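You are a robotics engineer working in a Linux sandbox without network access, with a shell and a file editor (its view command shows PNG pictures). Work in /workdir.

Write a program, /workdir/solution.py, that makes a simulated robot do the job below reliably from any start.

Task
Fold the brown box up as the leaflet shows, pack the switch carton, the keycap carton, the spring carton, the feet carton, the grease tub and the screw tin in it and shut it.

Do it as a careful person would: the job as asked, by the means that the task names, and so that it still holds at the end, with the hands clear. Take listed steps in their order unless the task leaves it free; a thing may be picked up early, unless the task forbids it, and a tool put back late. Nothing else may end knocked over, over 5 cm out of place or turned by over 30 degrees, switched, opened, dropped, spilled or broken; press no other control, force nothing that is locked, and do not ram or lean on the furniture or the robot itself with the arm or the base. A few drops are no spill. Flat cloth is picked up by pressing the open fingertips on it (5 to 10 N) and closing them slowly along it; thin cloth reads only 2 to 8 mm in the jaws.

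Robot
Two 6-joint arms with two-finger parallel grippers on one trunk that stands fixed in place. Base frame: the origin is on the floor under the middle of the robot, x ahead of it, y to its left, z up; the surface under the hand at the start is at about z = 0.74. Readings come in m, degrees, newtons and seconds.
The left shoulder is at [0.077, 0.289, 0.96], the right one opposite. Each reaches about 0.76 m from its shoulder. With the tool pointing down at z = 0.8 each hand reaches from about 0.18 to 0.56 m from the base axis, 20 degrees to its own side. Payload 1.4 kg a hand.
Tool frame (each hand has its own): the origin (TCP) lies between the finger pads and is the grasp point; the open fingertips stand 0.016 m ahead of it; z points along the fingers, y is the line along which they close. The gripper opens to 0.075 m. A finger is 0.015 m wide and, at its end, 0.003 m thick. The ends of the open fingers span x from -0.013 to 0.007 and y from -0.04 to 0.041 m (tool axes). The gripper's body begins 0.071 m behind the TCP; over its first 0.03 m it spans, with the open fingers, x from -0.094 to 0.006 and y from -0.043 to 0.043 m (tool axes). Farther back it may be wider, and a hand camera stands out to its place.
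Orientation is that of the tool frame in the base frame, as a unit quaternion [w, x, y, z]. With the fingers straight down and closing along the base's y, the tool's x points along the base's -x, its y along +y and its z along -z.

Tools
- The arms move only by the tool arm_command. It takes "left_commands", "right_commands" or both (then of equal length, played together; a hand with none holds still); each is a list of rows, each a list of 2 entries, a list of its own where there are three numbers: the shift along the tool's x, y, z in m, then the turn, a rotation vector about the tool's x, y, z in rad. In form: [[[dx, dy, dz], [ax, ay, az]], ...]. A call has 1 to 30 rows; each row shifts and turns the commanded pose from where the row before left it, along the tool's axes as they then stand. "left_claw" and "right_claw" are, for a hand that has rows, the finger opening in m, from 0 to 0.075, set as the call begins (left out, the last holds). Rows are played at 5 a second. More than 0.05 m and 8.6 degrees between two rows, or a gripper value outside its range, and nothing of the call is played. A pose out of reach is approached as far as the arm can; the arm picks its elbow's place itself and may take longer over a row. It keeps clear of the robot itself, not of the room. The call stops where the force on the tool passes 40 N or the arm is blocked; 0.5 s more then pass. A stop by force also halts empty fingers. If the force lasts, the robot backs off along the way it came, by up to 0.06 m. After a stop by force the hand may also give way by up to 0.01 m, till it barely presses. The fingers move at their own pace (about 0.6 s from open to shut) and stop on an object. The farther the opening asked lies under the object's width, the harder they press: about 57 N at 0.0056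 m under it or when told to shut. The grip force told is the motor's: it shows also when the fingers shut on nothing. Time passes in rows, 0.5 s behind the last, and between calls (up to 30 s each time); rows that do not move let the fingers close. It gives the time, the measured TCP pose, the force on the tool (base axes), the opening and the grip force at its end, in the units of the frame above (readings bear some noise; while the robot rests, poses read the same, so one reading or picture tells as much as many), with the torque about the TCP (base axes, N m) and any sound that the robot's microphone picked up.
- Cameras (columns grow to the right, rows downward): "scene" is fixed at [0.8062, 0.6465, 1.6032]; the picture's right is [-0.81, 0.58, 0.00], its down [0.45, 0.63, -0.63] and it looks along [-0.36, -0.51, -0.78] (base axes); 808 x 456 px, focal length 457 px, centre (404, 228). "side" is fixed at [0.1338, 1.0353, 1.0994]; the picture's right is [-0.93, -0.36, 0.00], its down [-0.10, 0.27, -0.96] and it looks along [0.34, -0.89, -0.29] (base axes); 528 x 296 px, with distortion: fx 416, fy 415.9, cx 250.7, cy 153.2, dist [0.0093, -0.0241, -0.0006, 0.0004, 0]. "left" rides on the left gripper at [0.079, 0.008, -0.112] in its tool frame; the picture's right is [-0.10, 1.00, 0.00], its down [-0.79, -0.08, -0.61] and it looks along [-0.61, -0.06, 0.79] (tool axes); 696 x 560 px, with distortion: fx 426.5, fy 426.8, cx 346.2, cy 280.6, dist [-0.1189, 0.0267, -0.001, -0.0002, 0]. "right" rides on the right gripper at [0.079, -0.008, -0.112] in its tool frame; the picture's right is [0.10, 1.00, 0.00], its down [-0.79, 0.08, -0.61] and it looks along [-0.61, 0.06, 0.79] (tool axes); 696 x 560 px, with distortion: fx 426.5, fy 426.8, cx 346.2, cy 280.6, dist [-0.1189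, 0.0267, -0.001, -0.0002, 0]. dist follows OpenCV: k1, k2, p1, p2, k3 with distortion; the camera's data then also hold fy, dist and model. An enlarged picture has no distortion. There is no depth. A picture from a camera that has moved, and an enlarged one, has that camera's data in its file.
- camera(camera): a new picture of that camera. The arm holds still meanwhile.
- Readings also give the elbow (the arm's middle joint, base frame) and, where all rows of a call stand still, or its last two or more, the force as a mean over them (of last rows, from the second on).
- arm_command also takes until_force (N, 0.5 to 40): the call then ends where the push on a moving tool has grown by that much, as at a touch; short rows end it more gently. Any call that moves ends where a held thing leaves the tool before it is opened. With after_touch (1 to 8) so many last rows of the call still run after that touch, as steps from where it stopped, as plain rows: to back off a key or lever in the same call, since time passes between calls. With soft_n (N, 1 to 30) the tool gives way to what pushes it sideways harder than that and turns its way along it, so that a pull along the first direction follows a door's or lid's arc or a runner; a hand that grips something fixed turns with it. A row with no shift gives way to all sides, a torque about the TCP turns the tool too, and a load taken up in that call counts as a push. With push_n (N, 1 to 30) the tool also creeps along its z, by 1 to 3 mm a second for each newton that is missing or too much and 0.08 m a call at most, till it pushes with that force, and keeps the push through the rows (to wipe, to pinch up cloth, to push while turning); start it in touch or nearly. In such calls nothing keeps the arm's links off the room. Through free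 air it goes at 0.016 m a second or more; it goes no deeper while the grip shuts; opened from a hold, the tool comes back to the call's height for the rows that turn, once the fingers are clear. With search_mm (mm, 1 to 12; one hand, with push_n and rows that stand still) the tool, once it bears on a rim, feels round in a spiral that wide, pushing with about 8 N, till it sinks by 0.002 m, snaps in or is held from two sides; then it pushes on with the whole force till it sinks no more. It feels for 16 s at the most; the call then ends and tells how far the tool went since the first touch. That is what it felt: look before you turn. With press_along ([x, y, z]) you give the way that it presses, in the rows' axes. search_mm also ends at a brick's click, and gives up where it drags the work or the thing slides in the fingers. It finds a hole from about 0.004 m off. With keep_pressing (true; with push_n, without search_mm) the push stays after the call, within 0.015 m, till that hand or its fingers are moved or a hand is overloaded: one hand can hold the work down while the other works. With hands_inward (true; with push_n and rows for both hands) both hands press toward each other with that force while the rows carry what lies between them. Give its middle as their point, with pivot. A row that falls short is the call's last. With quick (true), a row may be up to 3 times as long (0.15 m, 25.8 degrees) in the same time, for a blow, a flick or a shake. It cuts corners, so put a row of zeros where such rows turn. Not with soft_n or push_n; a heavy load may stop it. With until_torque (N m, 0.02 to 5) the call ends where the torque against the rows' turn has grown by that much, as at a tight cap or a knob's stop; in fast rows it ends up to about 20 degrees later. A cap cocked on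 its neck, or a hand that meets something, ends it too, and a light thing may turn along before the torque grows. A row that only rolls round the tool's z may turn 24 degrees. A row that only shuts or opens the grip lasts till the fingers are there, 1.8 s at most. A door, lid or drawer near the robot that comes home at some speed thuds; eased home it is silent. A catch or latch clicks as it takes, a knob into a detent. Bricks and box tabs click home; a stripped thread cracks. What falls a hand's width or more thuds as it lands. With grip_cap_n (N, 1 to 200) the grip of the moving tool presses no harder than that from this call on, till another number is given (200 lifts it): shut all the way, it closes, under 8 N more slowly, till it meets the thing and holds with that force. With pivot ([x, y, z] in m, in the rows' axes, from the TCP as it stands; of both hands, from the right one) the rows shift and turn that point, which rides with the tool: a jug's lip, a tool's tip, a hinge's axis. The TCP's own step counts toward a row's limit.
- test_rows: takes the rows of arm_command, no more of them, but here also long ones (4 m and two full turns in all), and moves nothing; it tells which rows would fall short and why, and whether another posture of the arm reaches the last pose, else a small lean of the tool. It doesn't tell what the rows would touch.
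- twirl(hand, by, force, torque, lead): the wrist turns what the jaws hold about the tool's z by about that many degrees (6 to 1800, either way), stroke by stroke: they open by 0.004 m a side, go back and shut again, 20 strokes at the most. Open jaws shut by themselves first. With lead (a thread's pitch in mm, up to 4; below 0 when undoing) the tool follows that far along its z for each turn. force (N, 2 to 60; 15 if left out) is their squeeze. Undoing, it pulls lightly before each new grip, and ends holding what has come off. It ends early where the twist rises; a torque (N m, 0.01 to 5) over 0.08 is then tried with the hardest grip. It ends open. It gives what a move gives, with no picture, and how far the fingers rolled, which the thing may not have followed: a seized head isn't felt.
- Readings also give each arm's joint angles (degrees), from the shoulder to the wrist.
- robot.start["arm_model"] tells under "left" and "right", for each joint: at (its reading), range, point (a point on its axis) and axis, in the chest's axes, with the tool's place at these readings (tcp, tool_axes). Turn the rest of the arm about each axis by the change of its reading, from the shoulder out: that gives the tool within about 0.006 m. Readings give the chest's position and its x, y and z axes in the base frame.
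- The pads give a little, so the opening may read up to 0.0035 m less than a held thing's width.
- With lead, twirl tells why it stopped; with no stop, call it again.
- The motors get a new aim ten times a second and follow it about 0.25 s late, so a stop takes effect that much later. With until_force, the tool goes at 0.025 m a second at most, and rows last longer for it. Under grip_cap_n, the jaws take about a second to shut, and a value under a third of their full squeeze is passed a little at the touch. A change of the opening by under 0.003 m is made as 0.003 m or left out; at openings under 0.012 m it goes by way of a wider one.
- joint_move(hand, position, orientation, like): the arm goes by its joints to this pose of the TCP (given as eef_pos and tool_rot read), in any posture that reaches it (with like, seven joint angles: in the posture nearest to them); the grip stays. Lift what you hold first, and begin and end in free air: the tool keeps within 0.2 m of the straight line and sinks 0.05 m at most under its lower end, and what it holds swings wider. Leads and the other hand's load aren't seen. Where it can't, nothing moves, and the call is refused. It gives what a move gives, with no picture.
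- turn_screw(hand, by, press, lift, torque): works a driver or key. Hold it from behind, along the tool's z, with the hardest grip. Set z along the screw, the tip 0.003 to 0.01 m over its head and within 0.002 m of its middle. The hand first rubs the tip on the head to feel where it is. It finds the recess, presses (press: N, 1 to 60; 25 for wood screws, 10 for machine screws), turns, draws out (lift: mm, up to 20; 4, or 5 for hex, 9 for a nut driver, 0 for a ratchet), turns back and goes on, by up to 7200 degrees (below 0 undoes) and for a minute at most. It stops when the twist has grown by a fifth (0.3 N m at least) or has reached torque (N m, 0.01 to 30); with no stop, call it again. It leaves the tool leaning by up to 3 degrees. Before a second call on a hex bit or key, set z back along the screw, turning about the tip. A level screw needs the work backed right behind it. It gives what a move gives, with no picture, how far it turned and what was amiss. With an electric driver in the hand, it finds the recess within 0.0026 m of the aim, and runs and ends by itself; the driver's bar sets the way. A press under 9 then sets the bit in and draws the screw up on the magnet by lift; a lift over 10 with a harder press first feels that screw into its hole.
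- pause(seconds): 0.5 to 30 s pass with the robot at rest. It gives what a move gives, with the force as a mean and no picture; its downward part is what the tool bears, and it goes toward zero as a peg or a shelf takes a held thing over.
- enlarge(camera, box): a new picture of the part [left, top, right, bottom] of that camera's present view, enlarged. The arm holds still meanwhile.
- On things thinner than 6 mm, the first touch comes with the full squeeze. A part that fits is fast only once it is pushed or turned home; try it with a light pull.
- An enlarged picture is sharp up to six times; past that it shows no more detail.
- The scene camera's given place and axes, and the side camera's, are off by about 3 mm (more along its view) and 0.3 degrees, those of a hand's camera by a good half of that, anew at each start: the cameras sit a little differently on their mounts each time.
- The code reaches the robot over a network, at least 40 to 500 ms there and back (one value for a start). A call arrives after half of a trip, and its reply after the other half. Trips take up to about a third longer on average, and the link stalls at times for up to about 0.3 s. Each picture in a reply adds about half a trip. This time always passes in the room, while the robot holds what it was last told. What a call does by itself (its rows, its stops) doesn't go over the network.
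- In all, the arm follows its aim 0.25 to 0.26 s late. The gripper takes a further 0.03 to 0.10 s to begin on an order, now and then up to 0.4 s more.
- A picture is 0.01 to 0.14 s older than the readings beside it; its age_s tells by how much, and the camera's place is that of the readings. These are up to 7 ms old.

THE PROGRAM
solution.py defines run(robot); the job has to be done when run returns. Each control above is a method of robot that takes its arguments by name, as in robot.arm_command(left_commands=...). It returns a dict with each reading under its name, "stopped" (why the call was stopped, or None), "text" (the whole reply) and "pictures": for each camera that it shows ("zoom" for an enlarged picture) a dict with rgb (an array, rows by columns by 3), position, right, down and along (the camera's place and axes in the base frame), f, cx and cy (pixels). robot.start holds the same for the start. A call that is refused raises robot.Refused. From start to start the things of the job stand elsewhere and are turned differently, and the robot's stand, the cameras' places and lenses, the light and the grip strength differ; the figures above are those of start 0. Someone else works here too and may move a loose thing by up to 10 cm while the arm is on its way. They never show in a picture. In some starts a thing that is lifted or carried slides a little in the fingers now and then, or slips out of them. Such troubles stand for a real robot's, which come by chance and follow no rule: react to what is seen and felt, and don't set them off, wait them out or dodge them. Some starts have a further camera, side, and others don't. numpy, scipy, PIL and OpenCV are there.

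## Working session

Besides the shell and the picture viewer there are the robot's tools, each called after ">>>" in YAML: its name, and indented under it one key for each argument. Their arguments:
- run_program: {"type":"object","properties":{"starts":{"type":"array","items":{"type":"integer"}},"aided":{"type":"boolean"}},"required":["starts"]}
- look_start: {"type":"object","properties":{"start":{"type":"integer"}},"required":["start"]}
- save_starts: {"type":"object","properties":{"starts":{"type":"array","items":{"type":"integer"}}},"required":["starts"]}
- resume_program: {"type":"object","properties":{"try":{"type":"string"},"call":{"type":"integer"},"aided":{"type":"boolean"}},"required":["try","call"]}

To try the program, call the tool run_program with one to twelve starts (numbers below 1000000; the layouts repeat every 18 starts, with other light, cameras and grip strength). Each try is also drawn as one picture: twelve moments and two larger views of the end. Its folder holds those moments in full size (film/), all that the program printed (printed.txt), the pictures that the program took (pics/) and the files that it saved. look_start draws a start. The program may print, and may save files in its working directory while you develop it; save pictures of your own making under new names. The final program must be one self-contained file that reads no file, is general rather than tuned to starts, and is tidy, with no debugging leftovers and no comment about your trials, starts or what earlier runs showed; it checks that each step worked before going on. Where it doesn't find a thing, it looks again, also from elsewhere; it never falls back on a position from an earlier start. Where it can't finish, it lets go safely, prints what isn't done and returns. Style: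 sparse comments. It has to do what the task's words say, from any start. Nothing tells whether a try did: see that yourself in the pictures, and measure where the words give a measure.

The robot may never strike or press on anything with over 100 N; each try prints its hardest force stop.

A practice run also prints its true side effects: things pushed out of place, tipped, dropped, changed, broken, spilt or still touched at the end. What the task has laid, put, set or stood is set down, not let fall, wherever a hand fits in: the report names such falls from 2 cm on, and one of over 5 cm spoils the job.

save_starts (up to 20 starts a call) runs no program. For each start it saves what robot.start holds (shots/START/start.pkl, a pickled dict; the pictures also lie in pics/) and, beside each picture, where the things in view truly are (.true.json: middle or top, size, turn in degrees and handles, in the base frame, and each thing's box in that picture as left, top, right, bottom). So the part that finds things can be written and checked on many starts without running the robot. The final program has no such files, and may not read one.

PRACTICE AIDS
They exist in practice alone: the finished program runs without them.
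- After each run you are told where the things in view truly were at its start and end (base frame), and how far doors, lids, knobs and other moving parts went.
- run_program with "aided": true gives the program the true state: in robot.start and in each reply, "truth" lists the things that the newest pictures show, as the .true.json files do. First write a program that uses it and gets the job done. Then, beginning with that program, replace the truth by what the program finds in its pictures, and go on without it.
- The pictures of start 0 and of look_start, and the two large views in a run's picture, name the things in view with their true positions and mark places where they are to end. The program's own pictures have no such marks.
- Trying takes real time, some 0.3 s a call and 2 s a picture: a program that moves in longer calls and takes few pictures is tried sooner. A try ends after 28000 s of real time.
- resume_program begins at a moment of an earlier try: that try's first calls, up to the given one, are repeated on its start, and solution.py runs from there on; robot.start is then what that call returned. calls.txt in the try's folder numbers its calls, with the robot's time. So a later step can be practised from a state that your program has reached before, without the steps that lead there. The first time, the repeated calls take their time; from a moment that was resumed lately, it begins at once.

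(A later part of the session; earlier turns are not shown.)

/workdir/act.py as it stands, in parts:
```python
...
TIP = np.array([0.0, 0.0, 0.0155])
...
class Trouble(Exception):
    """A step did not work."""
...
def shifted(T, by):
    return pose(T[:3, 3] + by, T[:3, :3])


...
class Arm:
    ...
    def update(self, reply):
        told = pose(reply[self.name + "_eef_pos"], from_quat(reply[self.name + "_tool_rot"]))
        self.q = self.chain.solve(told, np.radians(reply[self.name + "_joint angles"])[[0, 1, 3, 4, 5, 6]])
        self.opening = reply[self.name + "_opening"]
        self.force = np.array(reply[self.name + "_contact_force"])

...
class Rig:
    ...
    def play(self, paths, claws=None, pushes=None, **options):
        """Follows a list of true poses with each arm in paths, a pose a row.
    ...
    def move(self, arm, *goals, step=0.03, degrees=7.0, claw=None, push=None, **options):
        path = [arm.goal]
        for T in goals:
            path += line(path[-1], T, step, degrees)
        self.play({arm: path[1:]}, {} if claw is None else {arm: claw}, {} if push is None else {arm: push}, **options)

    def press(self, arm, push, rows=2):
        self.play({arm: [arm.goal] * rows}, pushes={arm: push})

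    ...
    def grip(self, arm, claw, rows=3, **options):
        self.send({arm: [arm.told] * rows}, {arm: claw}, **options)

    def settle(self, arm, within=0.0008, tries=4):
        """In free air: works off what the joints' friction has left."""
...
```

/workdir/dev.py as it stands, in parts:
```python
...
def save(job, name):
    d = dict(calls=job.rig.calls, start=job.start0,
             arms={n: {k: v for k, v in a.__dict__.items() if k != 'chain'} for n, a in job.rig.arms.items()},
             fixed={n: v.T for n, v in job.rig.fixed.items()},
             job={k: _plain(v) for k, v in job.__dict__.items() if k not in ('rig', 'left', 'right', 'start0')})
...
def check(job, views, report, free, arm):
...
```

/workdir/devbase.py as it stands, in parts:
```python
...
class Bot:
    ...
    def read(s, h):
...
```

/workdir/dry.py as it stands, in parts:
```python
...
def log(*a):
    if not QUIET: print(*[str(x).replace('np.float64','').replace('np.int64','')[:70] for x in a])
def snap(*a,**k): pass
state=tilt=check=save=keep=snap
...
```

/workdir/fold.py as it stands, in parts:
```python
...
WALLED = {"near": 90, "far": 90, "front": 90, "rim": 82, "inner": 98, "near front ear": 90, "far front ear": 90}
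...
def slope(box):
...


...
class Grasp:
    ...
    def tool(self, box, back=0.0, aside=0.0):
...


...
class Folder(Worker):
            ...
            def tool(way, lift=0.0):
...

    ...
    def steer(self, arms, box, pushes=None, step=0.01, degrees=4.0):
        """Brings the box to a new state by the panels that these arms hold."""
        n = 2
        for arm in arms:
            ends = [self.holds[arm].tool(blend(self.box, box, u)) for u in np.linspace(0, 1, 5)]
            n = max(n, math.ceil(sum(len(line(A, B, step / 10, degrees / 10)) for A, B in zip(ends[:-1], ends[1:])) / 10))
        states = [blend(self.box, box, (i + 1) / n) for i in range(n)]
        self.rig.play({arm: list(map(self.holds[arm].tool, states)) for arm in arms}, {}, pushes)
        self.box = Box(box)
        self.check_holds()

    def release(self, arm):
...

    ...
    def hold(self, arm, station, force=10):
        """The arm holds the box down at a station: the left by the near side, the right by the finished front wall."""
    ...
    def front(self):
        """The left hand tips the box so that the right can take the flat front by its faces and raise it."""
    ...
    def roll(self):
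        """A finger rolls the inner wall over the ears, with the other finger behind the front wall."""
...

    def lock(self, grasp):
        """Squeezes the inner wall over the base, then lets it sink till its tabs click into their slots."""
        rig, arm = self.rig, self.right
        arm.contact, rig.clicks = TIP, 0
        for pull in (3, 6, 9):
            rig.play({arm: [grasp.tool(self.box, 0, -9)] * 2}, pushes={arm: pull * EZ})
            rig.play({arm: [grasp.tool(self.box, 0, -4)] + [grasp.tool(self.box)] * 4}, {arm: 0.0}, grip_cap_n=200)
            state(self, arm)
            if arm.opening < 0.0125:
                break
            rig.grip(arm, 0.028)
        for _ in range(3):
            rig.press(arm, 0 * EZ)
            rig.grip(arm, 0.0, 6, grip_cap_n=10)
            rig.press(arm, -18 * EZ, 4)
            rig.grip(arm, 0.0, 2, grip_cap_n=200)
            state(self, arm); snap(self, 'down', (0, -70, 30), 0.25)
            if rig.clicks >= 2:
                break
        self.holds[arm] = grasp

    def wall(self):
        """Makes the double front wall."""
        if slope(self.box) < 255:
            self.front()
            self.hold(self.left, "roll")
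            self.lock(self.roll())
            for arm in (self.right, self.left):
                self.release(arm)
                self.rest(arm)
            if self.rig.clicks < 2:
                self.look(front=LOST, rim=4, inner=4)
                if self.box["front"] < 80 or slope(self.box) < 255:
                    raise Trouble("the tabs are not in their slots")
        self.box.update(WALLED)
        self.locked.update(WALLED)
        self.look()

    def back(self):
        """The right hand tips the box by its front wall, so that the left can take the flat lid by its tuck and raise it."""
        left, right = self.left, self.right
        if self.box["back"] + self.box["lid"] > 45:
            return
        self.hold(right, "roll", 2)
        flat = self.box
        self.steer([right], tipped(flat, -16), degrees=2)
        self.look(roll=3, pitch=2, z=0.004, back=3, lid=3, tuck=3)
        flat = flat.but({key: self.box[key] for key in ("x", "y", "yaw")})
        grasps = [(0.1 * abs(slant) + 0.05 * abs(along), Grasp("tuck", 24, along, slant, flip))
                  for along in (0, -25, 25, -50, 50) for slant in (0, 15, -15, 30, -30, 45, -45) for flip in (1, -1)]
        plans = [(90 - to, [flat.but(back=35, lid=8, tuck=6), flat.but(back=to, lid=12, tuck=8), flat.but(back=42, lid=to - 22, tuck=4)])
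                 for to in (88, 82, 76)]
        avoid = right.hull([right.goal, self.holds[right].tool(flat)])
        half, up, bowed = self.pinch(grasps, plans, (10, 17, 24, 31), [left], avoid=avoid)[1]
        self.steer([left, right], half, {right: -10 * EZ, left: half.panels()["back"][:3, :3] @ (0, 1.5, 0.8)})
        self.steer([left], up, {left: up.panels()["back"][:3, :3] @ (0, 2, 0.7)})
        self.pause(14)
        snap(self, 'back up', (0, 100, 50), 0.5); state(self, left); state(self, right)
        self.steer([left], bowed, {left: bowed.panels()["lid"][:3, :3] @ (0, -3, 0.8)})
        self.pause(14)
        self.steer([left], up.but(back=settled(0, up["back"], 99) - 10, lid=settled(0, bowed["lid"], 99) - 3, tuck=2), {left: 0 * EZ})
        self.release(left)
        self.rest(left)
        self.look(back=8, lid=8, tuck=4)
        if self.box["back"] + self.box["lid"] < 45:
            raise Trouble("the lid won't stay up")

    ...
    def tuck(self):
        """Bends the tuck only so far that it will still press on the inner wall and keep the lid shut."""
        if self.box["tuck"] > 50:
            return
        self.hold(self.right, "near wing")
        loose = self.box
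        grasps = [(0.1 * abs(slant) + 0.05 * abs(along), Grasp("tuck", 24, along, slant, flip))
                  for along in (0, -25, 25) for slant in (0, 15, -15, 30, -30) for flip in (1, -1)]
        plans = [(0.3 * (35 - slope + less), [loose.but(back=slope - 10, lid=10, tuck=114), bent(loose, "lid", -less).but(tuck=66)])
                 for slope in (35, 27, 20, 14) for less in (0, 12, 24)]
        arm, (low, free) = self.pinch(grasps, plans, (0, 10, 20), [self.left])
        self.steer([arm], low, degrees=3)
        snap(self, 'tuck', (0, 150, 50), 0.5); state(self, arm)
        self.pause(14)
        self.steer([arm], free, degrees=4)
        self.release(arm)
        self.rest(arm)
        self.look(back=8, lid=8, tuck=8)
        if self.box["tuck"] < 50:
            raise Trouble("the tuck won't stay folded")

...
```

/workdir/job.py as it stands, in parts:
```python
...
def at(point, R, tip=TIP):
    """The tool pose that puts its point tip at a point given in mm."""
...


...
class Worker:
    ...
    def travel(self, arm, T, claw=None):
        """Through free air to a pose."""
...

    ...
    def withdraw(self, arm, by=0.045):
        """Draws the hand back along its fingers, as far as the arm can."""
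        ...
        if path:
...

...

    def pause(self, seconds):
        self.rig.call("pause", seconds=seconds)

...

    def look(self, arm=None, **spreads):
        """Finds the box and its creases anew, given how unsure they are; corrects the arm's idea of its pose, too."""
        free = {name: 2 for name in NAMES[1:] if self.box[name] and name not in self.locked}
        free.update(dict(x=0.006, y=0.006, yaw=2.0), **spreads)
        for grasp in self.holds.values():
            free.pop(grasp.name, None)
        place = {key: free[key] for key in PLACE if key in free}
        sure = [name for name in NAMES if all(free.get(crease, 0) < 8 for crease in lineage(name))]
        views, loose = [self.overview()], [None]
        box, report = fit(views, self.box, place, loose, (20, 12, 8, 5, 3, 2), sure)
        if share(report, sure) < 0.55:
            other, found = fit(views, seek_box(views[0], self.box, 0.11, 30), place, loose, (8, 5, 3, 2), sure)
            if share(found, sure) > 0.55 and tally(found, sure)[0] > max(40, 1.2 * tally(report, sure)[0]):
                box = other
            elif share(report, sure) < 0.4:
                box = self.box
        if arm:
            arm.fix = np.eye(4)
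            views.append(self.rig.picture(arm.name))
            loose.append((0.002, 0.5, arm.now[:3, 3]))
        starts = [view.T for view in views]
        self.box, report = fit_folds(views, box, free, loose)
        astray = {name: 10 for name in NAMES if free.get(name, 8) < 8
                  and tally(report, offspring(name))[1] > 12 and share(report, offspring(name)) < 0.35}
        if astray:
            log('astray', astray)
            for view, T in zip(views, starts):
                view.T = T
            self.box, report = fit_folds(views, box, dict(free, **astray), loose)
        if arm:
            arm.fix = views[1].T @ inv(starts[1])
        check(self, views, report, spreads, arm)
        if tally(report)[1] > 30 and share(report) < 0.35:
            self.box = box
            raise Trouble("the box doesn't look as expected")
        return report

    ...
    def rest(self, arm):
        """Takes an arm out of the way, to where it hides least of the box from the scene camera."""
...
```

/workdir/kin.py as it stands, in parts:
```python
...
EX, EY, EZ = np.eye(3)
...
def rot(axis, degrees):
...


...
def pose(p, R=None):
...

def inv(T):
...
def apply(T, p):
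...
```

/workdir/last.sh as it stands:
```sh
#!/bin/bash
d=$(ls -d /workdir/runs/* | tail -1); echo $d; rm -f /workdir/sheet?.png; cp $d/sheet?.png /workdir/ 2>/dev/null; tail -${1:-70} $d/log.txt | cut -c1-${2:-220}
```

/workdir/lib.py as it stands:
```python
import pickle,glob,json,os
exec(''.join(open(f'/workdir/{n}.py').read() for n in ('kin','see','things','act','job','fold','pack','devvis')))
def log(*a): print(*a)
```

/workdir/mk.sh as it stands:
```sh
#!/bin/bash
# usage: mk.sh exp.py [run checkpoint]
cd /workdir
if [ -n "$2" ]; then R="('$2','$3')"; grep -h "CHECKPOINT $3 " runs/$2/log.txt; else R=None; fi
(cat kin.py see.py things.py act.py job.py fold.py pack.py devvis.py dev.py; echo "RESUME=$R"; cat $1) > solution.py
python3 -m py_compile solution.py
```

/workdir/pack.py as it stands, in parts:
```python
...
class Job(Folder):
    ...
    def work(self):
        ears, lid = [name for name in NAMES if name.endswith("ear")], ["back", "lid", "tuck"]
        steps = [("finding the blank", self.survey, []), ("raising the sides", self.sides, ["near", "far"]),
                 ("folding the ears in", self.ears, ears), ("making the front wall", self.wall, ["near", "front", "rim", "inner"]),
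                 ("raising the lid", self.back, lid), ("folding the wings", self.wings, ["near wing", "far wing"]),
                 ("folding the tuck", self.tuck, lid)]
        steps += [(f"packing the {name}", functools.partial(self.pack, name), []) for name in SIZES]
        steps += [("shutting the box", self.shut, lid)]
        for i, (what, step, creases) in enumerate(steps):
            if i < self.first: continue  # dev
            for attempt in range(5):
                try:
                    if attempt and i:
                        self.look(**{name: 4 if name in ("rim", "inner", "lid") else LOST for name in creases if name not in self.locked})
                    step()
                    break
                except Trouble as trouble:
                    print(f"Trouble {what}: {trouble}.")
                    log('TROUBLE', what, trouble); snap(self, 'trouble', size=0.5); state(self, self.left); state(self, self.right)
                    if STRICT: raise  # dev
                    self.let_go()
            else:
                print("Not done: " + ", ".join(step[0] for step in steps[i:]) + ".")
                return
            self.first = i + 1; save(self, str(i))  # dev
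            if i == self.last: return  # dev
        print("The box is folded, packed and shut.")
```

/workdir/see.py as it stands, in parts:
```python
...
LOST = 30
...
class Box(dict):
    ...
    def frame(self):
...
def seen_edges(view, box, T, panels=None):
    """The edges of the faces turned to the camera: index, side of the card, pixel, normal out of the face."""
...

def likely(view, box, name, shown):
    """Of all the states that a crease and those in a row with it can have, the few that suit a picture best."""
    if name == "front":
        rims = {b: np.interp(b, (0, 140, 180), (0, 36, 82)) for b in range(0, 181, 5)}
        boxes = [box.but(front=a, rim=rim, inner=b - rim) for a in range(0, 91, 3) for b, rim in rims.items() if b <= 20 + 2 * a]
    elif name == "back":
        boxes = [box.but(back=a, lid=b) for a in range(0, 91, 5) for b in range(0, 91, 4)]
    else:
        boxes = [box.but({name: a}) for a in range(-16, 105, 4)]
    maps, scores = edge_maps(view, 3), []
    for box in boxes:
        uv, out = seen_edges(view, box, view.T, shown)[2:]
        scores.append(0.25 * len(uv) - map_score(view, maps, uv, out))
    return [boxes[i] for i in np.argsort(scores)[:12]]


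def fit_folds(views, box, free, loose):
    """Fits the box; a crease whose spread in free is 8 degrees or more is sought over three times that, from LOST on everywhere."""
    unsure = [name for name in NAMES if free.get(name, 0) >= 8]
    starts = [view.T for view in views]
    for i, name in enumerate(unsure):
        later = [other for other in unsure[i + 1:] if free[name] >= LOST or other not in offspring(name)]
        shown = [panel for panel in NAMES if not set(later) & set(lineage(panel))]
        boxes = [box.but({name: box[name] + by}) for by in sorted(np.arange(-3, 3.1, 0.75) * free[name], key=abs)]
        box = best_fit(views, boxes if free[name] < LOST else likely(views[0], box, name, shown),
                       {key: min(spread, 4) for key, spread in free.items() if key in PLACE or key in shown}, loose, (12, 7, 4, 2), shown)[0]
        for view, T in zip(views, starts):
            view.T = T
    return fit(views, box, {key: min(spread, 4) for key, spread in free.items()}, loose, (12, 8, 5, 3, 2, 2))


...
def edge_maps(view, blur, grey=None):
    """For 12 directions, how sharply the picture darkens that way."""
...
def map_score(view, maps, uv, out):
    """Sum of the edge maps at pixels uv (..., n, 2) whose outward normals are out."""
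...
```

```bash
cd /workdir && ./last.sh 150 200 | grep -v -E "^ +(left|right) tip" | sed 's/np.float64//g; s/np.int64//g' | head -70
```

```text
/workdir/runs/065_start9
choose the near panel left ((33, -42, 20, -1), (11.347394 -4.7 of 8
look 256 0.70/333 0.63/114 [ 0.5 -0.   0.8] err -9.0 -2.0 -0.6 near=82/83
look 267 0.70/296  err -9.3 -1.5 -0.7 
look 269 0.67/296  err -8.4 -1.7 -0.5 front=-0/0 back=12/9
choose the inner panel right ((30, 0, 30, -1), 27, [{'x': ( 2.2 of 221
look 272 0.62/275 0.69/129 [0.6 1.  1.4] err -9.1 -2.8 -0.5 inner=-0/0
[0] front up | x 0.4051 y 0.1951 yaw -5.7 z 0.741 tilt 0 inner=3 nbe=89 rim=1 near=92 front=88 nfe=90 ffe=89
look 314 0.70/275  err -8.8 -1.6 -0.4 front=49/49 rim=1/-0 inner=-4/?
look 323 0.63/277  err -10.4 -1.3 -0.6 
choose the inner wall right (-15, 0, 1) -5.8 of 11
look 326 0.66/185 0.61/135 [0.7 0.3 0.7] err -10.5 -1.8 -0.7 front=51/49 rim=1/-0 inner=-4/3
[1] 195 | x 0.4054 y 0.1155 yaw 1.8 z 0.741 tilt 0 rim=73 inner=20 front=90 nbe=89 near=92 nfe=90 ffe=90
[2] 225 | x 0.4054 y 0.1155 yaw 1.8 z 0.741 tilt 0 rim=97 inner=37 front=89 nbe=89 near=92 nfe=90 ffe=90
[3] down | x 0.4061 y 0.1171 yaw 2.2 z 0.741 tilt 0 rim=71 inner=110 front=90 nbe=89 near=92 nfe=90 ffe=90
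[4] down | x 0.4061 y 0.1171 yaw 2.2 z 0.741 tilt 0 rim=71 inner=109 front=90 nbe=89 near=92 nfe=90 ffe=90
[5] down | x 0.4062 y 0.1168 yaw 1.9 z 0.741 tilt 0 rim=71 inner=109 front=90 nbe=89 near=92 nfe=90 ffe=90
look 402 0.56/331  err -11.2 -2.6 -1.0 front=49/? rim=1/71 inner=3/?
TROUBLE making the front wall the tabs are not in their slots
[6] trouble | x 0.4061 y 0.1173 yaw 2.2 z 0.741 tilt 0 tuck=1 nbe=89 nfe=90 rim=71
look 411 0.61/325  err -9.7 -2.6 -0.7 front=44/? rim=3/71 inner=8/? near=89/?
choose the near panel left ((33, -42, 20, -1), (2.0096109 -7.0 of 8
astray {'front': 10, 'rim': 10, 'inner': 10, 'far': 10}
look 414 0.64/267 0.37/120 [-0.7 -1.1  0.7] err -10.5 -2.3 -1.0 rim=8/71 inner=13/108 near=90/92
choose the inner wall right (0, -10, 1) -5.7 of 10
astray {'front': 10, 'rim': 10}
look 421 0.67/184 0.68/121 [ 0.1 -0.1 -0. ] err -9.9 -2.1 -0.6 front=47/90 rim=15/71 inner=12/108
[7] 195 | x 0.4071 y 0.1164 yaw 2.2 z 0.741 tilt 0 rim=71 inner=108 front=90 nbe=89 near=92 nfe=90 ffe=90
[8] 225 | x 0.4071 y 0.1164 yaw 2.2 z 0.741 tilt 0 rim=71 inner=108 front=90 nbe=89 near=92 nfe=90 ffe=90
[9] down | x 0.4077 y 0.1172 yaw 2.3 z 0.741 tilt 0 inner=101 front=90 rim=80 nbe=89 near=92 nfe=90 ffe=90
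   TEXT 470 heard: click, click
[10] down | x 0.4078 y 0.1172 yaw 2.4 z 0.741 tilt 0 inner=100 front=90 rim=80 nbe=89 near=92 nfe=90 ffe=90
look 481 0.59/231  err -10.4 -2.0 -0.5 
CHECKPOINT 3 call 481
choose the front panel right ((22, 0, 20, -1), 0, [{'x': 0.39, 'y': 0 -5.5 of 11
astray {'front': 10}
look 484 0.68/143 0.53/60 [-1.2 -0.5  0.4] err -10.5 -1.6 -0.5 front=89/90
look 495 0.67/148  err -11.0 -0.3 -0.6 
look 497 0.65/161  err -9.4 3.6 -0.0 back=-1/? lid=1/? tuck=1/?
choose the tuck panel left ((24, 0, -45, 1), 10, [{'x': ( 2.1 of 126
look 500 0.89/155 0.44/41 [ 0.   0.6 -1.1] err -9.2 3.6 -0.2 tuck=2/1
[11] back up | x 0.4064 y 0.1223 yaw 1.1 z 0.745 tilt 2 inner=99 front=90 rim=81 tuck=5 nfe=90 ffe=90 lid=10 near=91
astray {'tuck': 10}
look 514 0.59/146  err -11.4 0.1 0.5 back=31/? lid=36/? tuck=3/?
CHECKPOINT 4 call 514
astray {'tuck': 10}
look 523 0.62/146  err -13.1 2.6 -0.6 
choose the near wing panel left ((36, (-62.0), (70.0 14.1 of 27
look 526 0.59/145 0.39/136 [-1.8  0.2  0.4] err -13.3 2.3 -0.7 near wing=0/0
TROUBLE folding the wings the left hand has no hold on the near wing panel
[12] trouble | x 0.4320 y 0.1118 yaw 12.6 z 0.741 tilt 0 inner=100 front=90 rim=80 nfe=90 ffe=90 near wing=2 near=91 far=89
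look 539 0.65/227  err -9.1 -2.9 -0.8 back=32/27 lid=36/23 tuck=-7/1 near wing=51/2 far wing=2/0
choose the front panel right ((22, 0, 20, -1), (0.0), [{'x' -5.5 of 11
look 542 0.67/141 0.43/68 [ 0.4 -0.5  1.2] err -9.9 -1.8 -0.9 front=89/90 tuck=-7/1
choose the near wing panel left ((36, (-62.0), (90.0 0.5 of 117
astray {'near wing': 10}
look 550 0.59/139 0.61/133 [ 0.5 -0.2  0.5] err -8.5 -2.5 -0.8 near wing=76/1
TROUBLE folding the wings the left hand has no hold on the near wing panel
[13] trouble | x 0.4312 y 0.1159 yaw 12.6 z 0.741 tilt 0 inner=100 front=90 rim=80 nfe=90 ffe=90 near wing=1 near=91 far=89
look 563 0.68/192  err -9.0 -2.8 -0.6 back=32/28 lid=36/22 tuck=-6/1 near wing=51/1 far wing=84/0
choose the front panel right ((22, 0, 20, -1), (0.0), [{'x' -5.5 of 11
astray {'far wing': 10}
look 567 0.64/141 0.58/58 [ 1.6 -0.4  0.9] err -8.8 -2.5 -0.5 front=87/90 tuck=-6/1
choose the near wing panel left ((36, (-62.0), (90.0 1.4 of 117
astray {'back': 10, 'lid': 10, 'tuck': 10, 'near wing': 10, 'far wing': 10}
look 575 0.56/118 0.04/9 [-0.1 -0.  -0. ] err -11.6 -0.3 0.7 near wing=80/1
   TEXT 576 left hand out of reach, approached as far as the arm can: row 10 (row 10: the arm would meet the other arm; short by 0.009 m and 3.0 degrees)
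   TEXT 576 the left forearm leant on something, up to 8 N
   TEXT 577 the left forearm leant on something, up to 8 N
TROUBLE folding the wings the left hand has no hold on the near wing panel
```

```bash
cd /workdir && grep -n -A14 "^\[2\]" runs/065_start9/log.txt | grep -v "^.*\] down" | cut -c1-150; grep -A8 "^\[8\]" runs/065_start9/log.txt | grep tip | cut -c1-150;  grep -B4 -A3 "^\[11\]" runs/065_start9/log.txt | grep tip | cut -c1-150; python3 v.py 065_start9 402 514 526
```

```text
21:[2] 225 | x 0.4054 y 0.1155 yaw 1.8 z 0.741 tilt 0 rim=97 inner=37 front=89 nbe=89 near=92 nfe=90 ffe=90
22-     right tip [-13.7 -53.8  19.2] lag [ 1.3  0.6 -1.3] push [ 0.  -0.4 -3. ] F [-1.1 -1.7  3. ] open 31.2 grip 3.7
23-     right tip [-12.3 -75.6  22.5] lag [2.7 2.4 5.5] push [0. 0. 3.] F [ 0.4 -1.9 -1.9] open 14.4 grip 53.3
24-     right tip [-11.  -76.4  28.5] lag [ 4.   1.6 11.5] push [0. 0. 6.] F [-0.4 -1.8 -0.9] open 12.5 grip 52.7
25-     right tip [-11.4 -77.4  37. ] lag [ 3.6  0.6 20. ] push [0. 0. 9.] F [ 1.5  0.4 -3.4] open 8.6 grip 52.8
26-     right tip [-11.7 -78.5  28.2] lag [ 3.3 -0.5 11.2] push [  0.   0. -18.] F [-0.5 -1.7 19.7] open 8.6 grip 55.8
28-     right tip [-11.  -78.8  27.9] lag [ 4.  -0.8 10.9] push [  0.   0. -18.] F [ 1.   0.7 18.9] open 8.6 grip 56.5
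30-     right tip [-11.9 -78.1  26.5] lag [ 3.1 -0.1  9.5] push [  0.   0. -18.] F [-0.7 -1.6 17.6] open 8.6 grip 56.0
32-look 402 0.56/331  err -11.2 -2.6 -1.0 front=49/? rim=1/71 inner=3/?
33-TROUBLE making the front wall the tabs are not in their slots
34-[6] trouble | x 0.4061 y 0.1173 yaw 2.2 z 0.741 tilt 0 tuck=1 nbe=89 nfe=90 rim=71
35-     left tip [-118.9  306.3  202.6] lag [-0.6 -1.7 -0.4] push [0. 0. 0.] F [-0.1  0.1 -0.6] open 26.1 grip 0.1
     right tip [  0.7 -53.7  21. ] lag [ 0.7 -0.   0.5] push [-0.  -0.2  0.8] F [-1.1 -1.5  0.1] open 30.4 grip 0.0
     right tip [  4.2 -79.4  22.5] lag [ 4.2 -1.4  5.5] push [0. 0. 3.] F [ 1.9  1.6 -1.3] open 8.6 grip 56.4
     right tip [  1.9 -79.3  16.1] lag [ 1.9 -1.3 -0.9] push [  0.   0. -18.] F [ 2.6 -0.3 15.2] open 8.6 grip 56.0
     right tip [  2.8 -79.9  15.6] lag [ 2.8 -1.9 -1.4] push [  0.   0. -18.] F [ 2.2  1.2 16.9] open 8.6 grip 56.2
     left tip [ -0.3 306.   29.3] lag [-0.3 -4.   3.9] push [0. 0. 0.] F [-0.9  2.   0.1] open 2.0 grip 55.9
     left tip [  1.7  42.5 229.8] lag [ 1.7 -6.8  3.2] push [ 0.  -0.6  2. ] F [ 1.   1.1 -2. ] open 2.0 grip 56.1
     right tip [ -1.8 -77.2  17.2] lag [-1.8  1.  -1.9] push [  0.   0. -10.] F [-1.1 -2.  11.4] open 8.6 grip 55.7
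```

View /workdir/tmp.png

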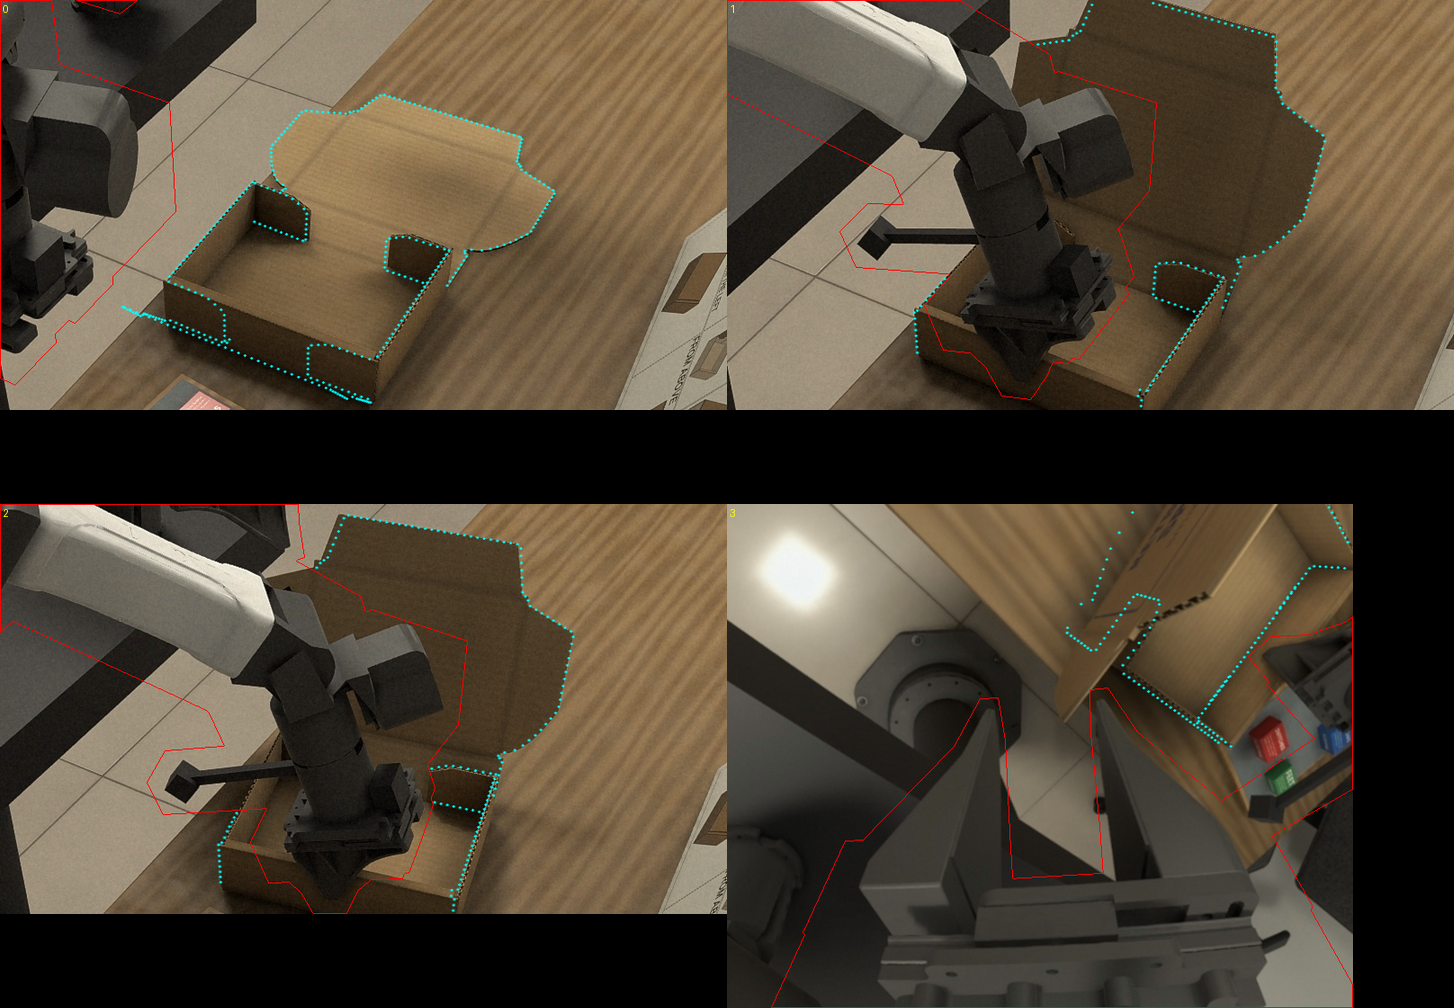

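```bash
cd /workdir && python3 - <<'E'
def sub(f,a,b,n=1):
    s=open(f).read(); assert s.count(a)>=1,(f,a); open(f,'w').write(s.replace(a,b) if n==0 else s.replace(a,b,n))
sub('see.py','def likely(view, box, name, shown):','def likely(views, box, name, shown):')
sub('see.py','the few that suit a picture best','the few that suit the pictures best')
sub('see.py','''    maps, scores = edge_maps(view, 3), []
    for box in boxes:
        uv, out = seen_edges(view, box, view.T, shown)[2:]
        scores.append(0.25 * len(uv) - map_score(view, maps, uv, out))
''','''    scores = np.zeros(len(boxes))
    for view in views:
        maps = edge_maps(view, 4)
        for i, box in enumerate(boxes):
            uv, out = seen_edges(view, box, view.T, shown)[2:]
            single = np.unique(uv // 7, axis=0, return_index=True)[1]
            scores[i] += 0.4 * len(single) - map_score(view, maps, uv[single], out[single])
''')
sub('see.py','likely(views[0], box, name, shown)','likely(views, box, name, shown)')
sub('job.py','''    def look(self, arm=None, **spreads):
        """Finds the box and its creases anew, given how unsure they are; corrects the arm's idea of its pose, too."""
''','''    def look(self, *arms, afar=False, **spreads):
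        """Finds the box and its creases anew, given how unsure they are; corrects the arms' idea of their poses, too.

        With afar, each of the arms first goes to where its camera shows the whole box."""
''')
sub('job.py','''        if arm:
            arm.fix = np.eye(4)
            views.append''','''        for arm in arms:
            if afar:
                self.travel(arm, self.vantage(arm))
            arm.fix = np.eye(4)
            views.append''')
sub('job.py','''        if arm:
            arm.fix = views[1].T @ inv(starts[1])
        check(self, views, report, spreads, arm)
''','''        for arm, view, start in zip(arms, views[1:], starts[1:]):
            arm.fix = view.T @ inv(start)
        check(self, views, report, spreads, arms[0] if arms else None)
''')
sub('job.py','''    def pause(self''','''    def vantage(self, arm):
        home = self.home(arm)
        x, y, _ = apply(self.box.frame, 0.09 * EY * (arm is self.left)) - home[:3, 3]
        return pose(home[:3, 3], rot(EZ, np.clip(math.degrees(math.atan2(y, x)), -50, 70)) @ home[:3, :3])

    def pause(self''')
s=open('fold.py').read()
a=s.index('    def lock(self'); b=s.index('    def back(self')
s=s[:a]+'''    def lock(self, grasp):
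        """Squeezes the inner wall over the base, strokes it down and presses on its top till its tabs click into their slots."""
        rig, arm = self.rig, self.right
        arm.contact, rig.clicks = TIP, 0
        for pull in (3, 6, 9, 11):
            rig.play({arm: [grasp.tool(self.box, 0, -9)] * 2}, pushes={arm: pull * EZ})
            rig.play({arm: [grasp.tool(self.box, 0, -4)] + [grasp.tool(self.box)] * 4}, {arm: 0.0}, grip_cap_n=200)
            state(self, arm)
            if arm.opening < 0.0105:
                break
            rig.grip(arm, 0.028)
        else:
            raise Trouble("the inner wall doesn't pass over the base")
        rig.press(arm, 0 * EZ)
        rig.grip(arm, 0.0, 6, grip_cap_n=8)
        rig.press(arm, -18 * EZ, 4)
        rig.press(arm, 0 * EZ, 3)
        state(self, arm); snap(self, 'down', (0, -70, 30), 0.25)
        aside = self.box.frame[:3, 1] @ (apply(arm.now, TIP) - apply(arm.goal, TIP))
        rig.grip(arm, 0.024, grip_cap_n=200)
        for inward in (0.001, 0.004, -0.002):
            if rig.clicks >= 2:
                break
            top = shifted(grasp.tool(self.box, 38), (aside + inward) * self.box.frame[:3, 1])
            rig.move(arm, shifted(top, 0.018 * EZ), step=0.012)
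            rig.grip(arm, 0.0)
            rig.move(arm, shifted(top, 0.006 * EZ), step=0.006)
            rig.settle(arm)
            rig.move(arm, top, step=0.003)
            rig.press(arm, -16 * EZ, 5)
            state(self, arm); snap(self, 'top', (0, -70, 30), 0.25)
            rig.press(arm, 0 * EZ, 3)
        self.withdraw(arm)

    def wall(self):
        """Makes the double front wall."""
        if slope(self.box) < 255:
            self.front()
            self.hold(self.left, "roll")
            self.lock(self.roll())
            self.rest(self.right)
            self.release(self.left)
            self.rest(self.left)
            if self.rig.clicks < 2:
                self.look(self.right, afar=True, front=LOST, rim=4, inner=4)
                if self.box["front"] < 80 or slope(self.box) < 255:
                    raise Trouble("the tabs are not in their slots")
        self.box.update(WALLED)
        self.locked.update(WALLED)
        self.look()

'''+s[b:]
open('fold.py','w').write(s)
sub('fold.py','''        if self.box["back"] + self.box["lid"] > 45:
            return''','''        if self.box["back"] + self.box["lid"] > 38:
            return''')
sub('fold.py','''        self.look(back=8, lid=8, tuck=4)
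        if self.box["back"] + self.box["lid"] < 45:''','''        self.look(left, afar=True, back=LOST, lid=4, tuck=4)
        if self.box["back"] + self.box["lid"] < 38:''')
sub('fold.py','self.look(back=8, lid=8, tuck=8)','self.look(arm, afar=True, back=8, lid=8, tuck=8)')
sub('pack.py','''self.look(**{name: 4 if''','''self.look(self.left, self.right, afar=True,
                                  **{name: 4 if''')
sub('pack.py','''self.wings, ["near wing", "far wing"])''','''self.wings, lid + ["near wing", "far wing"])''')
E
cat dry.py | head -70; echo 'def experiment(job):
    global STRICT
    STRICT=True
    job.work()
    snap(job,"end",size=0.4)' > strict.py; ./mk.sh strict.py 063_start9 2
```

```text
import pickle,time,sys
exec(''.join(open(f'/workdir/{n}.py').read() for n in ('kin','see','things','act','job','fold','pack','devvis')))
QUIET=False; ROWS=4
def log(*a):
    if not QUIET: print(*[str(x).replace('np.float64','').replace('np.int64','')[:70] for x in a])
def snap(*a,**k): pass
state=tilt=check=save=keep=snap
def _send(self,aims,claws,**o):
    for a,c in claws.items(): a.claw=c; a.opening=max(c,0.002)
    for a in aims: a.q=a.want.copy(); a.told=aims[a][-1]
Rig.send=_send
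def _swing(self,arm,T): arm.q=arm.plan([T])[0]; arm.restart(); arm.adrift=False
Rig.swing=_swing
Rig.call=lambda self,*a,**k: None
Job.look=lambda self,*a,**k: None
Job.grips=lambda self,arm: True
_s=pickle.load(open('/workdir/shots/4/start.pkl','rb'))
def fresh(box,seed=None):
    class R: start=_s
    job=Job(R); job.box=box
    for a in (job.left,job.right):
        if seed is not None: a.zero=np.radians(np.random.default_rng(seed+(a is job.left)*999).normal(size=6)*[0.5,0.8,1,1.5,1,1.5])
        job.rig.swing(a,job.home(a))
    return job
EARS={n:89 for n in NAMES if n.endswith(' ear')}
def load(run,name):
    d=pickle.load(open(f'/workdir/runs/{run}/ck_{name}.pkl','rb'))
    class Fake: start=d['start']
    job=Job(Fake)
    for n,a in job.rig.arms.items(): a.__dict__.update(d['arms'][n])
    for n,T in d['fixed'].items(): job.rig.fixed[n].T=T
    for k,(kind,v) in d['job'].items(): setattr(job,k,Box(v) if kind=='Box' else job.rig.arms[v] if kind=='Arm' else Grasp(*v) if kind=='Grasp' else {n:Thing(*t) for n,t in v.items()} if kind=='Things' else {job.rig.arms[n]: Grasp(*t) for n, t in v.items()} if kind == 'Holds' else v)
    return job
WHY=['body/table','fingers/table','bones/table','platform','far','stock','card/body','card/bones','card/fingers','self','oh/hand','oh/bones','ob/hand','ob/bones']+['thing']*6
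_choose=Worker.choose
def _verbose(self,options,touched,what,avoid=None):
    try: return _choose(self,options,touched,what,avoid)
    except Trouble:
        if QUIET or not what: raise
        rows=[]
        for cost,arm,way,keys in options:
            rooms=[arm.room(arm.joints(T)) for T,_,_ in keys]
            rows.append((-min(rooms),len(rows),arm,way,keys,rooms))
        for _,_,arm,way,keys,rooms in sorted(rows)[:ROWS]:
            g=[]
            for T,o,b in keys:
                v=self.gap(arm,arm.joints(T),o,b,touched,avoid); g.append(f'{1000*v:.0f}'+(':'+WHY[self.why] if v<0.006 else ''))
            print('   ',arm.name,str(way)[:50].replace('np.float64',''),np.round(rooms).astype(int),' '.join(g))
        raise
Worker.choose=_verbose
Rig.clicks=2
def _lock(self,grasp,_l=Job.lock):
    _l(self,grasp); self.rig.clicks=2
Job.lock=_lock

_route=Worker.route
def _timed(self,arm,goal,opening):
    t=time.time(); p=_route(self,arm,goal,opening)
    if not QUIET: print('      route',arm.name,len(p),'rows, direct',len(stride(arm.want,goal,0.028)),round(time.time()-t,1),'s')
    return p
Worker.route=_timed

def put_things(job,n):
    T=json.load(open(f'/workdir/shots/{n}/pics/000_scene.true.json')); T=T if isinstance(T,list) else T['things']
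    for t in T:
        if t['name'] in SIZES: job.loose[t['name']]=Thing(t['name'],pose(t['centre'],rot(EZ,t['yaw'])))
import json
def _spot(self,name,near):
    if name not in self.loose: self.note(self._placed)
    return True
CHECKPOINT 2 call 253
```

>>> resume_program:
  try: "063_start9"
  call: 253
  aided: true

```text
start 9: the program ran to its end; ended at 865 s after 178 calls; force stops 0; side effects: none; picture: runs/066_start9/film.png
truly, at the start (base frame, m): brown box middle [0.442, 0.219, 0.741], turned 29.0 degrees; switch carton middle [0.405, -0.07, 0.762], turned -97.0 degrees; brown box inside top [0.441, 0.22, 0.743], turned 29.0 degrees; keycap carton middle [0.49, -0.16, 0.763], turned -97.0 degrees; spring carton middle [0.594, -0.091, 0.761], turned -97.0 degrees; feet carton middle [0.396, -0.149, 0.761], turned -97.0 degrees; grease tub middle [0.499, -0.081, 0.762], turned -97.0 degrees; screw tin middle [0.584, -0.171, 0.761], turned -97.0 degrees; brown box left side middle [0.331, 0.156, 0.741], turned to 0.0 degrees (shut 90.0, open 0.0); brown box left front ear middle [0.384, 0.062, 0.741], turned to -0.0 degrees (shut 90.0, open 0.0); brown box left back ear middle [0.278, 0.249, 0.741], turned to 0.0 degrees (shut 90.0, open 0.0); brown box front wall middle [0.495, 0.125, 0.741], turned to -0.0 degrees (shut 90.0, open 0.0); brown box back wall middle [0.389, 0.313, 0.741], turned to -0.0 degrees (shut 90.0, open 0.0); brown box wall top middle [0.51, 0.099, 0.741], turned to -0.0 degrees (shut 90.0, open 0.0); brown box inner wall middle [0.525, 0.073, 0.741], turned to -0.0 degrees (shut 90.0, open 0.0); brown box left lid wing middle [0.234, 0.348, 0.741], turned to 0.0 degrees (shut 90.0, open 0.0)
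truly, at the end (base frame, m): brown box middle [0.406, 0.119, 0.741], turned 2.0 degrees; switch carton middle [0.405, -0.07, 0.762], turned -97.0 degrees; brown box inside top [0.406, 0.121, 0.743], turned 2.0 degrees; keycap carton middle [0.49, -0.16, 0.763], turned -97.0 degrees; spring carton middle [0.594, -0.091, 0.761], turned -97.0 degrees; feet carton middle [0.396, -0.149, 0.761], turned -97.0 degrees; grease tub middle [0.499, -0.081, 0.762], turned -97.0 degrees; screw tin middle [0.584, -0.171, 0.761], turned -97.0 degrees; brown box left lid wing middle [0.281, 0.329, 0.742], turned to 0.3 degrees (shut 90.0, open 0.0); brown box lid flap middle [0.394, 0.429, 0.742], turned to 0.8 degrees (shut 90.0, open 0.0); brown box lid middle [0.398, 0.33, 0.742], turned to -0.0 degrees (shut 90.0, open 0.0); spare parts board middle [0.495, -0.12, 0.746], turned -97.0 degrees; brown box wall top middle [0.411, 0.006, 0.786], turned to 56.2 degrees (shut 90.0, open 0.0); brown box left back ear middle [0.331, 0.195, 0.769], turned to 89.0 degrees (shut 90.0, open 0.0); brown box inner wall middle [0.41, 0.032, 0.794], turned to 62.7 degrees (shut 90.0, open 0.0); brown box left front ear middle [0.337, 0.038, 0.769], turned to 89.6 degrees (shut 90.0, open 0.0)
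truly, parts that move: brown box left side turns from 90 (shut) to 0 (open) degrees: 0 at the start, 0 to 92 on the way, 88.5 at the end; brown box left front ear turns from 90 (shut) to 0 (open) degrees: -0 at the start, -0 to 90.7 on the way, 89.6 at the end; brown box left back ear turns from 90 (shut) to 0 (open) degrees: 0 at the start, 0 to 89.1 on the way, 89 at the end; brown box front wall turns from 90 (shut) to 0 (open) degrees: -0 at the start, -0.2 to 90.5 on the way, 51 at the end; brown box back wall turns from 90 (shut) to 0 (open) degrees: -0 at the start, -0.8 to 8.8 on the way, 0 at the end; brown box wall top turns from 90 (shut) to 0 (open) degrees: -0 at the start, -0.1 to 97.5 on the way, 56.2 at the end; brown box inner wall turns from 90 (shut) to 0 (open) degrees: -0 at the start, -0 to 114.4 on the way, 62.7 at the end; brown box left lid wing turns from 90 (shut) to 0 (open) degrees: 0 at the start, 0 to 0.3 on the way, 0.3 at the end
Trouble making the front wall: the tabs are not in their slots.
FAILED
```

```bash
cd /workdir && ./last.sh 150 170 | sed -n '/^\[2\]/,$p' | sed 's/np.float64//g; s/np.int64//g' | head -60
```

```text
[2] 225 | x 0.4044 y 0.1162 yaw 1.8 z 0.741 tilt 0 inner=35 rim=95 front=89 nbe=89 near=92 nfe=90 ffe=90
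     right tip [-13.9 -53.1  24.4] lag [1.1 1.5 3.8] push [-0.  -0.9 -3. ] F [-0.1 -0.1  5.5] open 30.8 grip 1.3
     right tip [-11.6 -74.6  27.3] lag [ 3.4  3.4 10.3] push [0. 0. 3.] F [ 2.5 -0.2  1.5] open 13.7 grip 55.7
     right tip [-11.  -74.8  30.8] lag [ 4.   3.2 13.8] push [0. 0. 6.] F [ 1.9 -0.3 -0.1] open 13.3 grip 55.7
     right tip [-10.3 -74.2  39.9] lag [ 4.7  3.8 22.9] push [0. 0. 9.] F [ 0.7  0.8 -1.8] open 10.5 grip 56.2
     right tip [ -7.5 -75.3  48.5] lag [ 7.5  2.7 31.5] push [ 0.  0. 11.] F [1.4 1.9 0. ] open 8.2 grip 56.9
     right tip [ -7.8 -74.9  34.2] lag [ 7.2  3.1 17.2] push [0. 0. 0.] F [2.6 2.2 5.6] open 10.1 grip 9.9
[3] down | x 0.4063 y 0.1194 yaw 2.3 z 0.741 tilt 0 rim=70 inner=105 front=90 nbe=89 near=92 nfe=90 ffe=90
     right tip [-13.3 -73.5  50. ] lag [ 1.7  0.4 -5. ] push [  0.   0. -16.] F [-1.2 -0.9 13.1] open 0.0 grip 40.4
[4] top | x 0.4064 y 0.1192 yaw 2.3 z 0.741 tilt 0 inner=64 nbe=89 rim=57 near=92 front=52 nfe=90 ffe=88
     right tip [-10.9 -71.5  50.5] lag [ 4.1 -0.5 -4.5] push [  0.   0. -16.] F [-1.4 -1.5 12.2] open 0.0 grip 39.9
[5] top | x 0.4064 y 0.1193 yaw 2.3 z 0.741 tilt 0 inner=64 nbe=89 rim=57 near=92 front=52 nfe=90 ffe=89
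     right tip [-15.8 -78.4  48.7] lag [-0.8 -1.4 -6.3] push [  0.   0. -16.] F [ 0.8 -0.7 16.8] open 0.0 grip 40.2
[6] top | x 0.4063 y 0.1194 yaw 2.3 z 0.741 tilt 0 inner=64 rim=57 nbe=89 near=92 front=51 nfe=90 ffe=89
look 430 0.51/312 0.00/0 [ 0. -0. -0.] err -12.1 1.7 -0.6 front=22/? rim=15/56 inner=41/63
TROUBLE making the front wall the tabs are not in their slots
[7] trouble | x 0.4060 y 0.1190 yaw 2.0 z 0.741 tilt 0 tuck=1 rim=56 nbe=89 inner=63 nfe=90
     left tip [-113.   301.3  205.4] lag [ 3.8 -0.9  2.4] push [0. 0. 0.] F [ 0.1 -0.  -0.8] open 26.1 grip 0.0
     right tip [ -99.6 -339.2  192. ] lag [ 1.5 -0.3 -1.2] push [0. 0. 0.] F [0.9 0.3 0.7] open 0.0 grip 40.2
Traceback (most recent call last):
  File "solution.py", line 2423, in run
    experiment(job)
    ~~~~~~~~~~^^^^^
  File "solution.py", line 2462, in experiment
    job.work()
    ~~~~~~~~^^
  File "solution.py", line 2299, in work
    step()
    ~~~~^^
  File "solution.py", line 1920, in wall
    raise Trouble("the tabs are not in their slots")
<run_path>.Trouble: the tabs are not in their slots
```

```bash
cd /workdir && cat > e70.py <<'E'
def experiment(job):
    rig,arm=job.rig,job.right
    job.front(); job.hold(job.left,'roll'); g=job.roll(); job.g=g
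    save(job,'rolled')
    variants(job)
def variants(job):
    rig,arm,g=job.rig,job.right,job.g
    arm.contact=TIP
    B=job.box.frame[:3,:3]
    def T(z,aside=0,lean=0):
        P=g.tool(job.box,z-g.r,aside); p=apply(P,TIP)
        return at(1000*p,rot(B[:,0],lean)@P[:3,:3])
    def rep(l): state(job,arm); snap(job,l,(0,-70,30),0.25)
    def reset():
        rig.play({arm:[arm.goal]*2},pushes={arm:0*EZ}); rig.play({arm:[T(18,-9)]*4},{arm:0.028},grip_cap_n=200)
    reset()
    rig.play({arm:[T(12,-9,-6),T(9,-9,-11)]})
    rig.play({arm:[T(9,-4,-11)]+[T(9,0,-11)]*4},{arm:0.0},grip_cap_n=200); rep('V2a')
    rig.play({arm:[T(9,0,a) for a in (-8,-5,-2,0,2,2)]}); rep('V2b')
    reset()
    rig.play({arm:[T(10,-9),T(6,-9)]})
    rig.play({arm:[T(6,-4)]+[T(6)]*4},{arm:0.0},grip_cap_n=200); rep('V1a')
    job.pause(3); rep('V1b')
    rig.play({arm:[T(6,0,a) for a in (3,6,9,9,5,0,-5,-10,-10,-5,0,2,2)]}); rep('V1c')
    reset()
    rig.play({arm:[T(10,-9)]*2})
    rig.play({arm:[T(10,-4)]+[T(10)]*7},{arm:0.0},grip_cap_n=10); rep('V4a')
    rig.press(arm,8*EZ,6); rep('V4b')
    reset()
    rig.play({arm:[T(17,-4)]+[T(17)]*4},{arm:0.0},grip_cap_n=200); rep('V0')
E
./mk.sh e70.py 063_start9 2
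```

```text
CHECKPOINT 2 call 253
```

>>> resume_program:
  try: "063_start9"
  call: 253
  aided: true

```text
start 9: the program ran to its end; ended at 787 s after 121 calls; force stops 0; side effects: parcel front is still touched; parcel inner is still touched; parcel left side is still touched; picture: runs/067_start9/film.png
truly, at the start (base frame, m): brown box middle [0.442, 0.219, 0.741], turned 29.0 degrees; switch carton middle [0.405, -0.07, 0.762], turned -97.0 degrees; brown box inside top [0.441, 0.22, 0.743], turned 29.0 degrees; keycap carton middle [0.49, -0.16, 0.763], turned -97.0 degrees; spring carton middle [0.594, -0.091, 0.761], turned -97.0 degrees; feet carton middle [0.396, -0.149, 0.761], turned -97.0 degrees; grease tub middle [0.499, -0.081, 0.762], turned -97.0 degrees; screw tin middle [0.584, -0.171, 0.761], turned -97.0 degrees; brown box left side middle [0.331, 0.156, 0.741], turned to 0.0 degrees (shut 90.0, open 0.0); brown box left front ear middle [0.384, 0.062, 0.741], turned to -0.0 degrees (shut 90.0, open 0.0); brown box left back ear middle [0.278, 0.249, 0.741], turned to 0.0 degrees (shut 90.0, open 0.0); brown box front wall middle [0.495, 0.125, 0.741], turned to -0.0 degrees (shut 90.0, open 0.0); brown box back wall middle [0.389, 0.313, 0.741], turned to -0.0 degrees (shut 90.0, open 0.0); brown box wall top middle [0.51, 0.099, 0.741], turned to -0.0 degrees (shut 90.0, open 0.0); brown box inner wall middle [0.525, 0.073, 0.741], turned to -0.0 degrees (shut 90.0, open 0.0); brown box left lid wing middle [0.234, 0.348, 0.741], turned to 0.0 degrees (shut 90.0, open 0.0)
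truly, at the end (base frame, m): brown box middle [0.405, 0.116, 0.741], turned 2.0 degrees; switch carton middle [0.405, -0.07, 0.762], turned -97.0 degrees; brown box inside top [0.405, 0.118, 0.743], turned 2.0 degrees; keycap carton middle [0.49, -0.16, 0.763], turned -97.0 degrees; spring carton middle [0.594, -0.091, 0.761], turned -97.0 degrees; feet carton middle [0.396, -0.149, 0.761], turned -97.0 degrees; grease tub middle [0.499, -0.081, 0.762], turned -97.0 degrees; screw tin middle [0.584, -0.171, 0.761], turned -97.0 degrees; brown box wall top middle [0.407, 0.037, 0.794], turned to 96.1 degrees (shut 90.0, open 0.0); brown box inner wall middle [0.407, 0.056, 0.773], turned to 48.2 degrees (shut 90.0, open 0.0); brown box front wall middle [0.408, 0.034, 0.768], turned to 89.1 degrees (shut 90.0, open 0.0); brown box left back ear middle [0.331, 0.193, 0.767], turned to 89.0 degrees (shut 90.0, open 0.0); brown box left side middle [0.304, 0.113, 0.768], turned to 91.5 degrees (shut 90.0, open 0.0); brown box left front ear middle [0.336, 0.036, 0.767], turned to 90.0 degrees (shut 90.0, open 0.0); brown box right front ear middle [0.48, 0.04, 0.768], turned to 89.6 degrees (shut 90.0, open 0.0); brown box back wall middle [0.402, 0.224, 0.742], turned to 0.0 degrees (shut 90.0, open 0.0)
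truly, parts that move: brown box left side turns from 90 (shut) to 0 (open) degrees: 0 at the start, 0 to 92 on the way, 91.5 at the end; brown box left front ear turns from 90 (shut) to 0 (open) degrees: -0 at the start, -0 to 90.1 on the way, 90 at the end; brown box left back ear turns from 90 (shut) to 0 (open) degrees: 0 at the start, 0 to 89.1 on the way, 89 at the end; brown box front wall turns from 90 (shut) to 0 (open) degrees: -0 at the start, -0.2 to 90.5 on the way, 89.1 at the end; brown box back wall turns from 90 (shut) to 0 (open) degrees: -0 at the start, -0.8 to 8.9 on the way, 0 at the end; brown box wall top turns from 90 (shut) to 0 (open) degrees: -0 at the start, -1 to 96.5 on the way, 96.1 at the end; brown box inner wall turns from 90 (shut) to 0 (open) degrees: -0 at the start, -0 to 48.3 on the way, 48.2 at the end; brown box left lid wing turns from 90 (shut) to 0 (open) degrees: 0 at the start, 0 to 0.3 on the way, 0.3 at the end
FAILED
```

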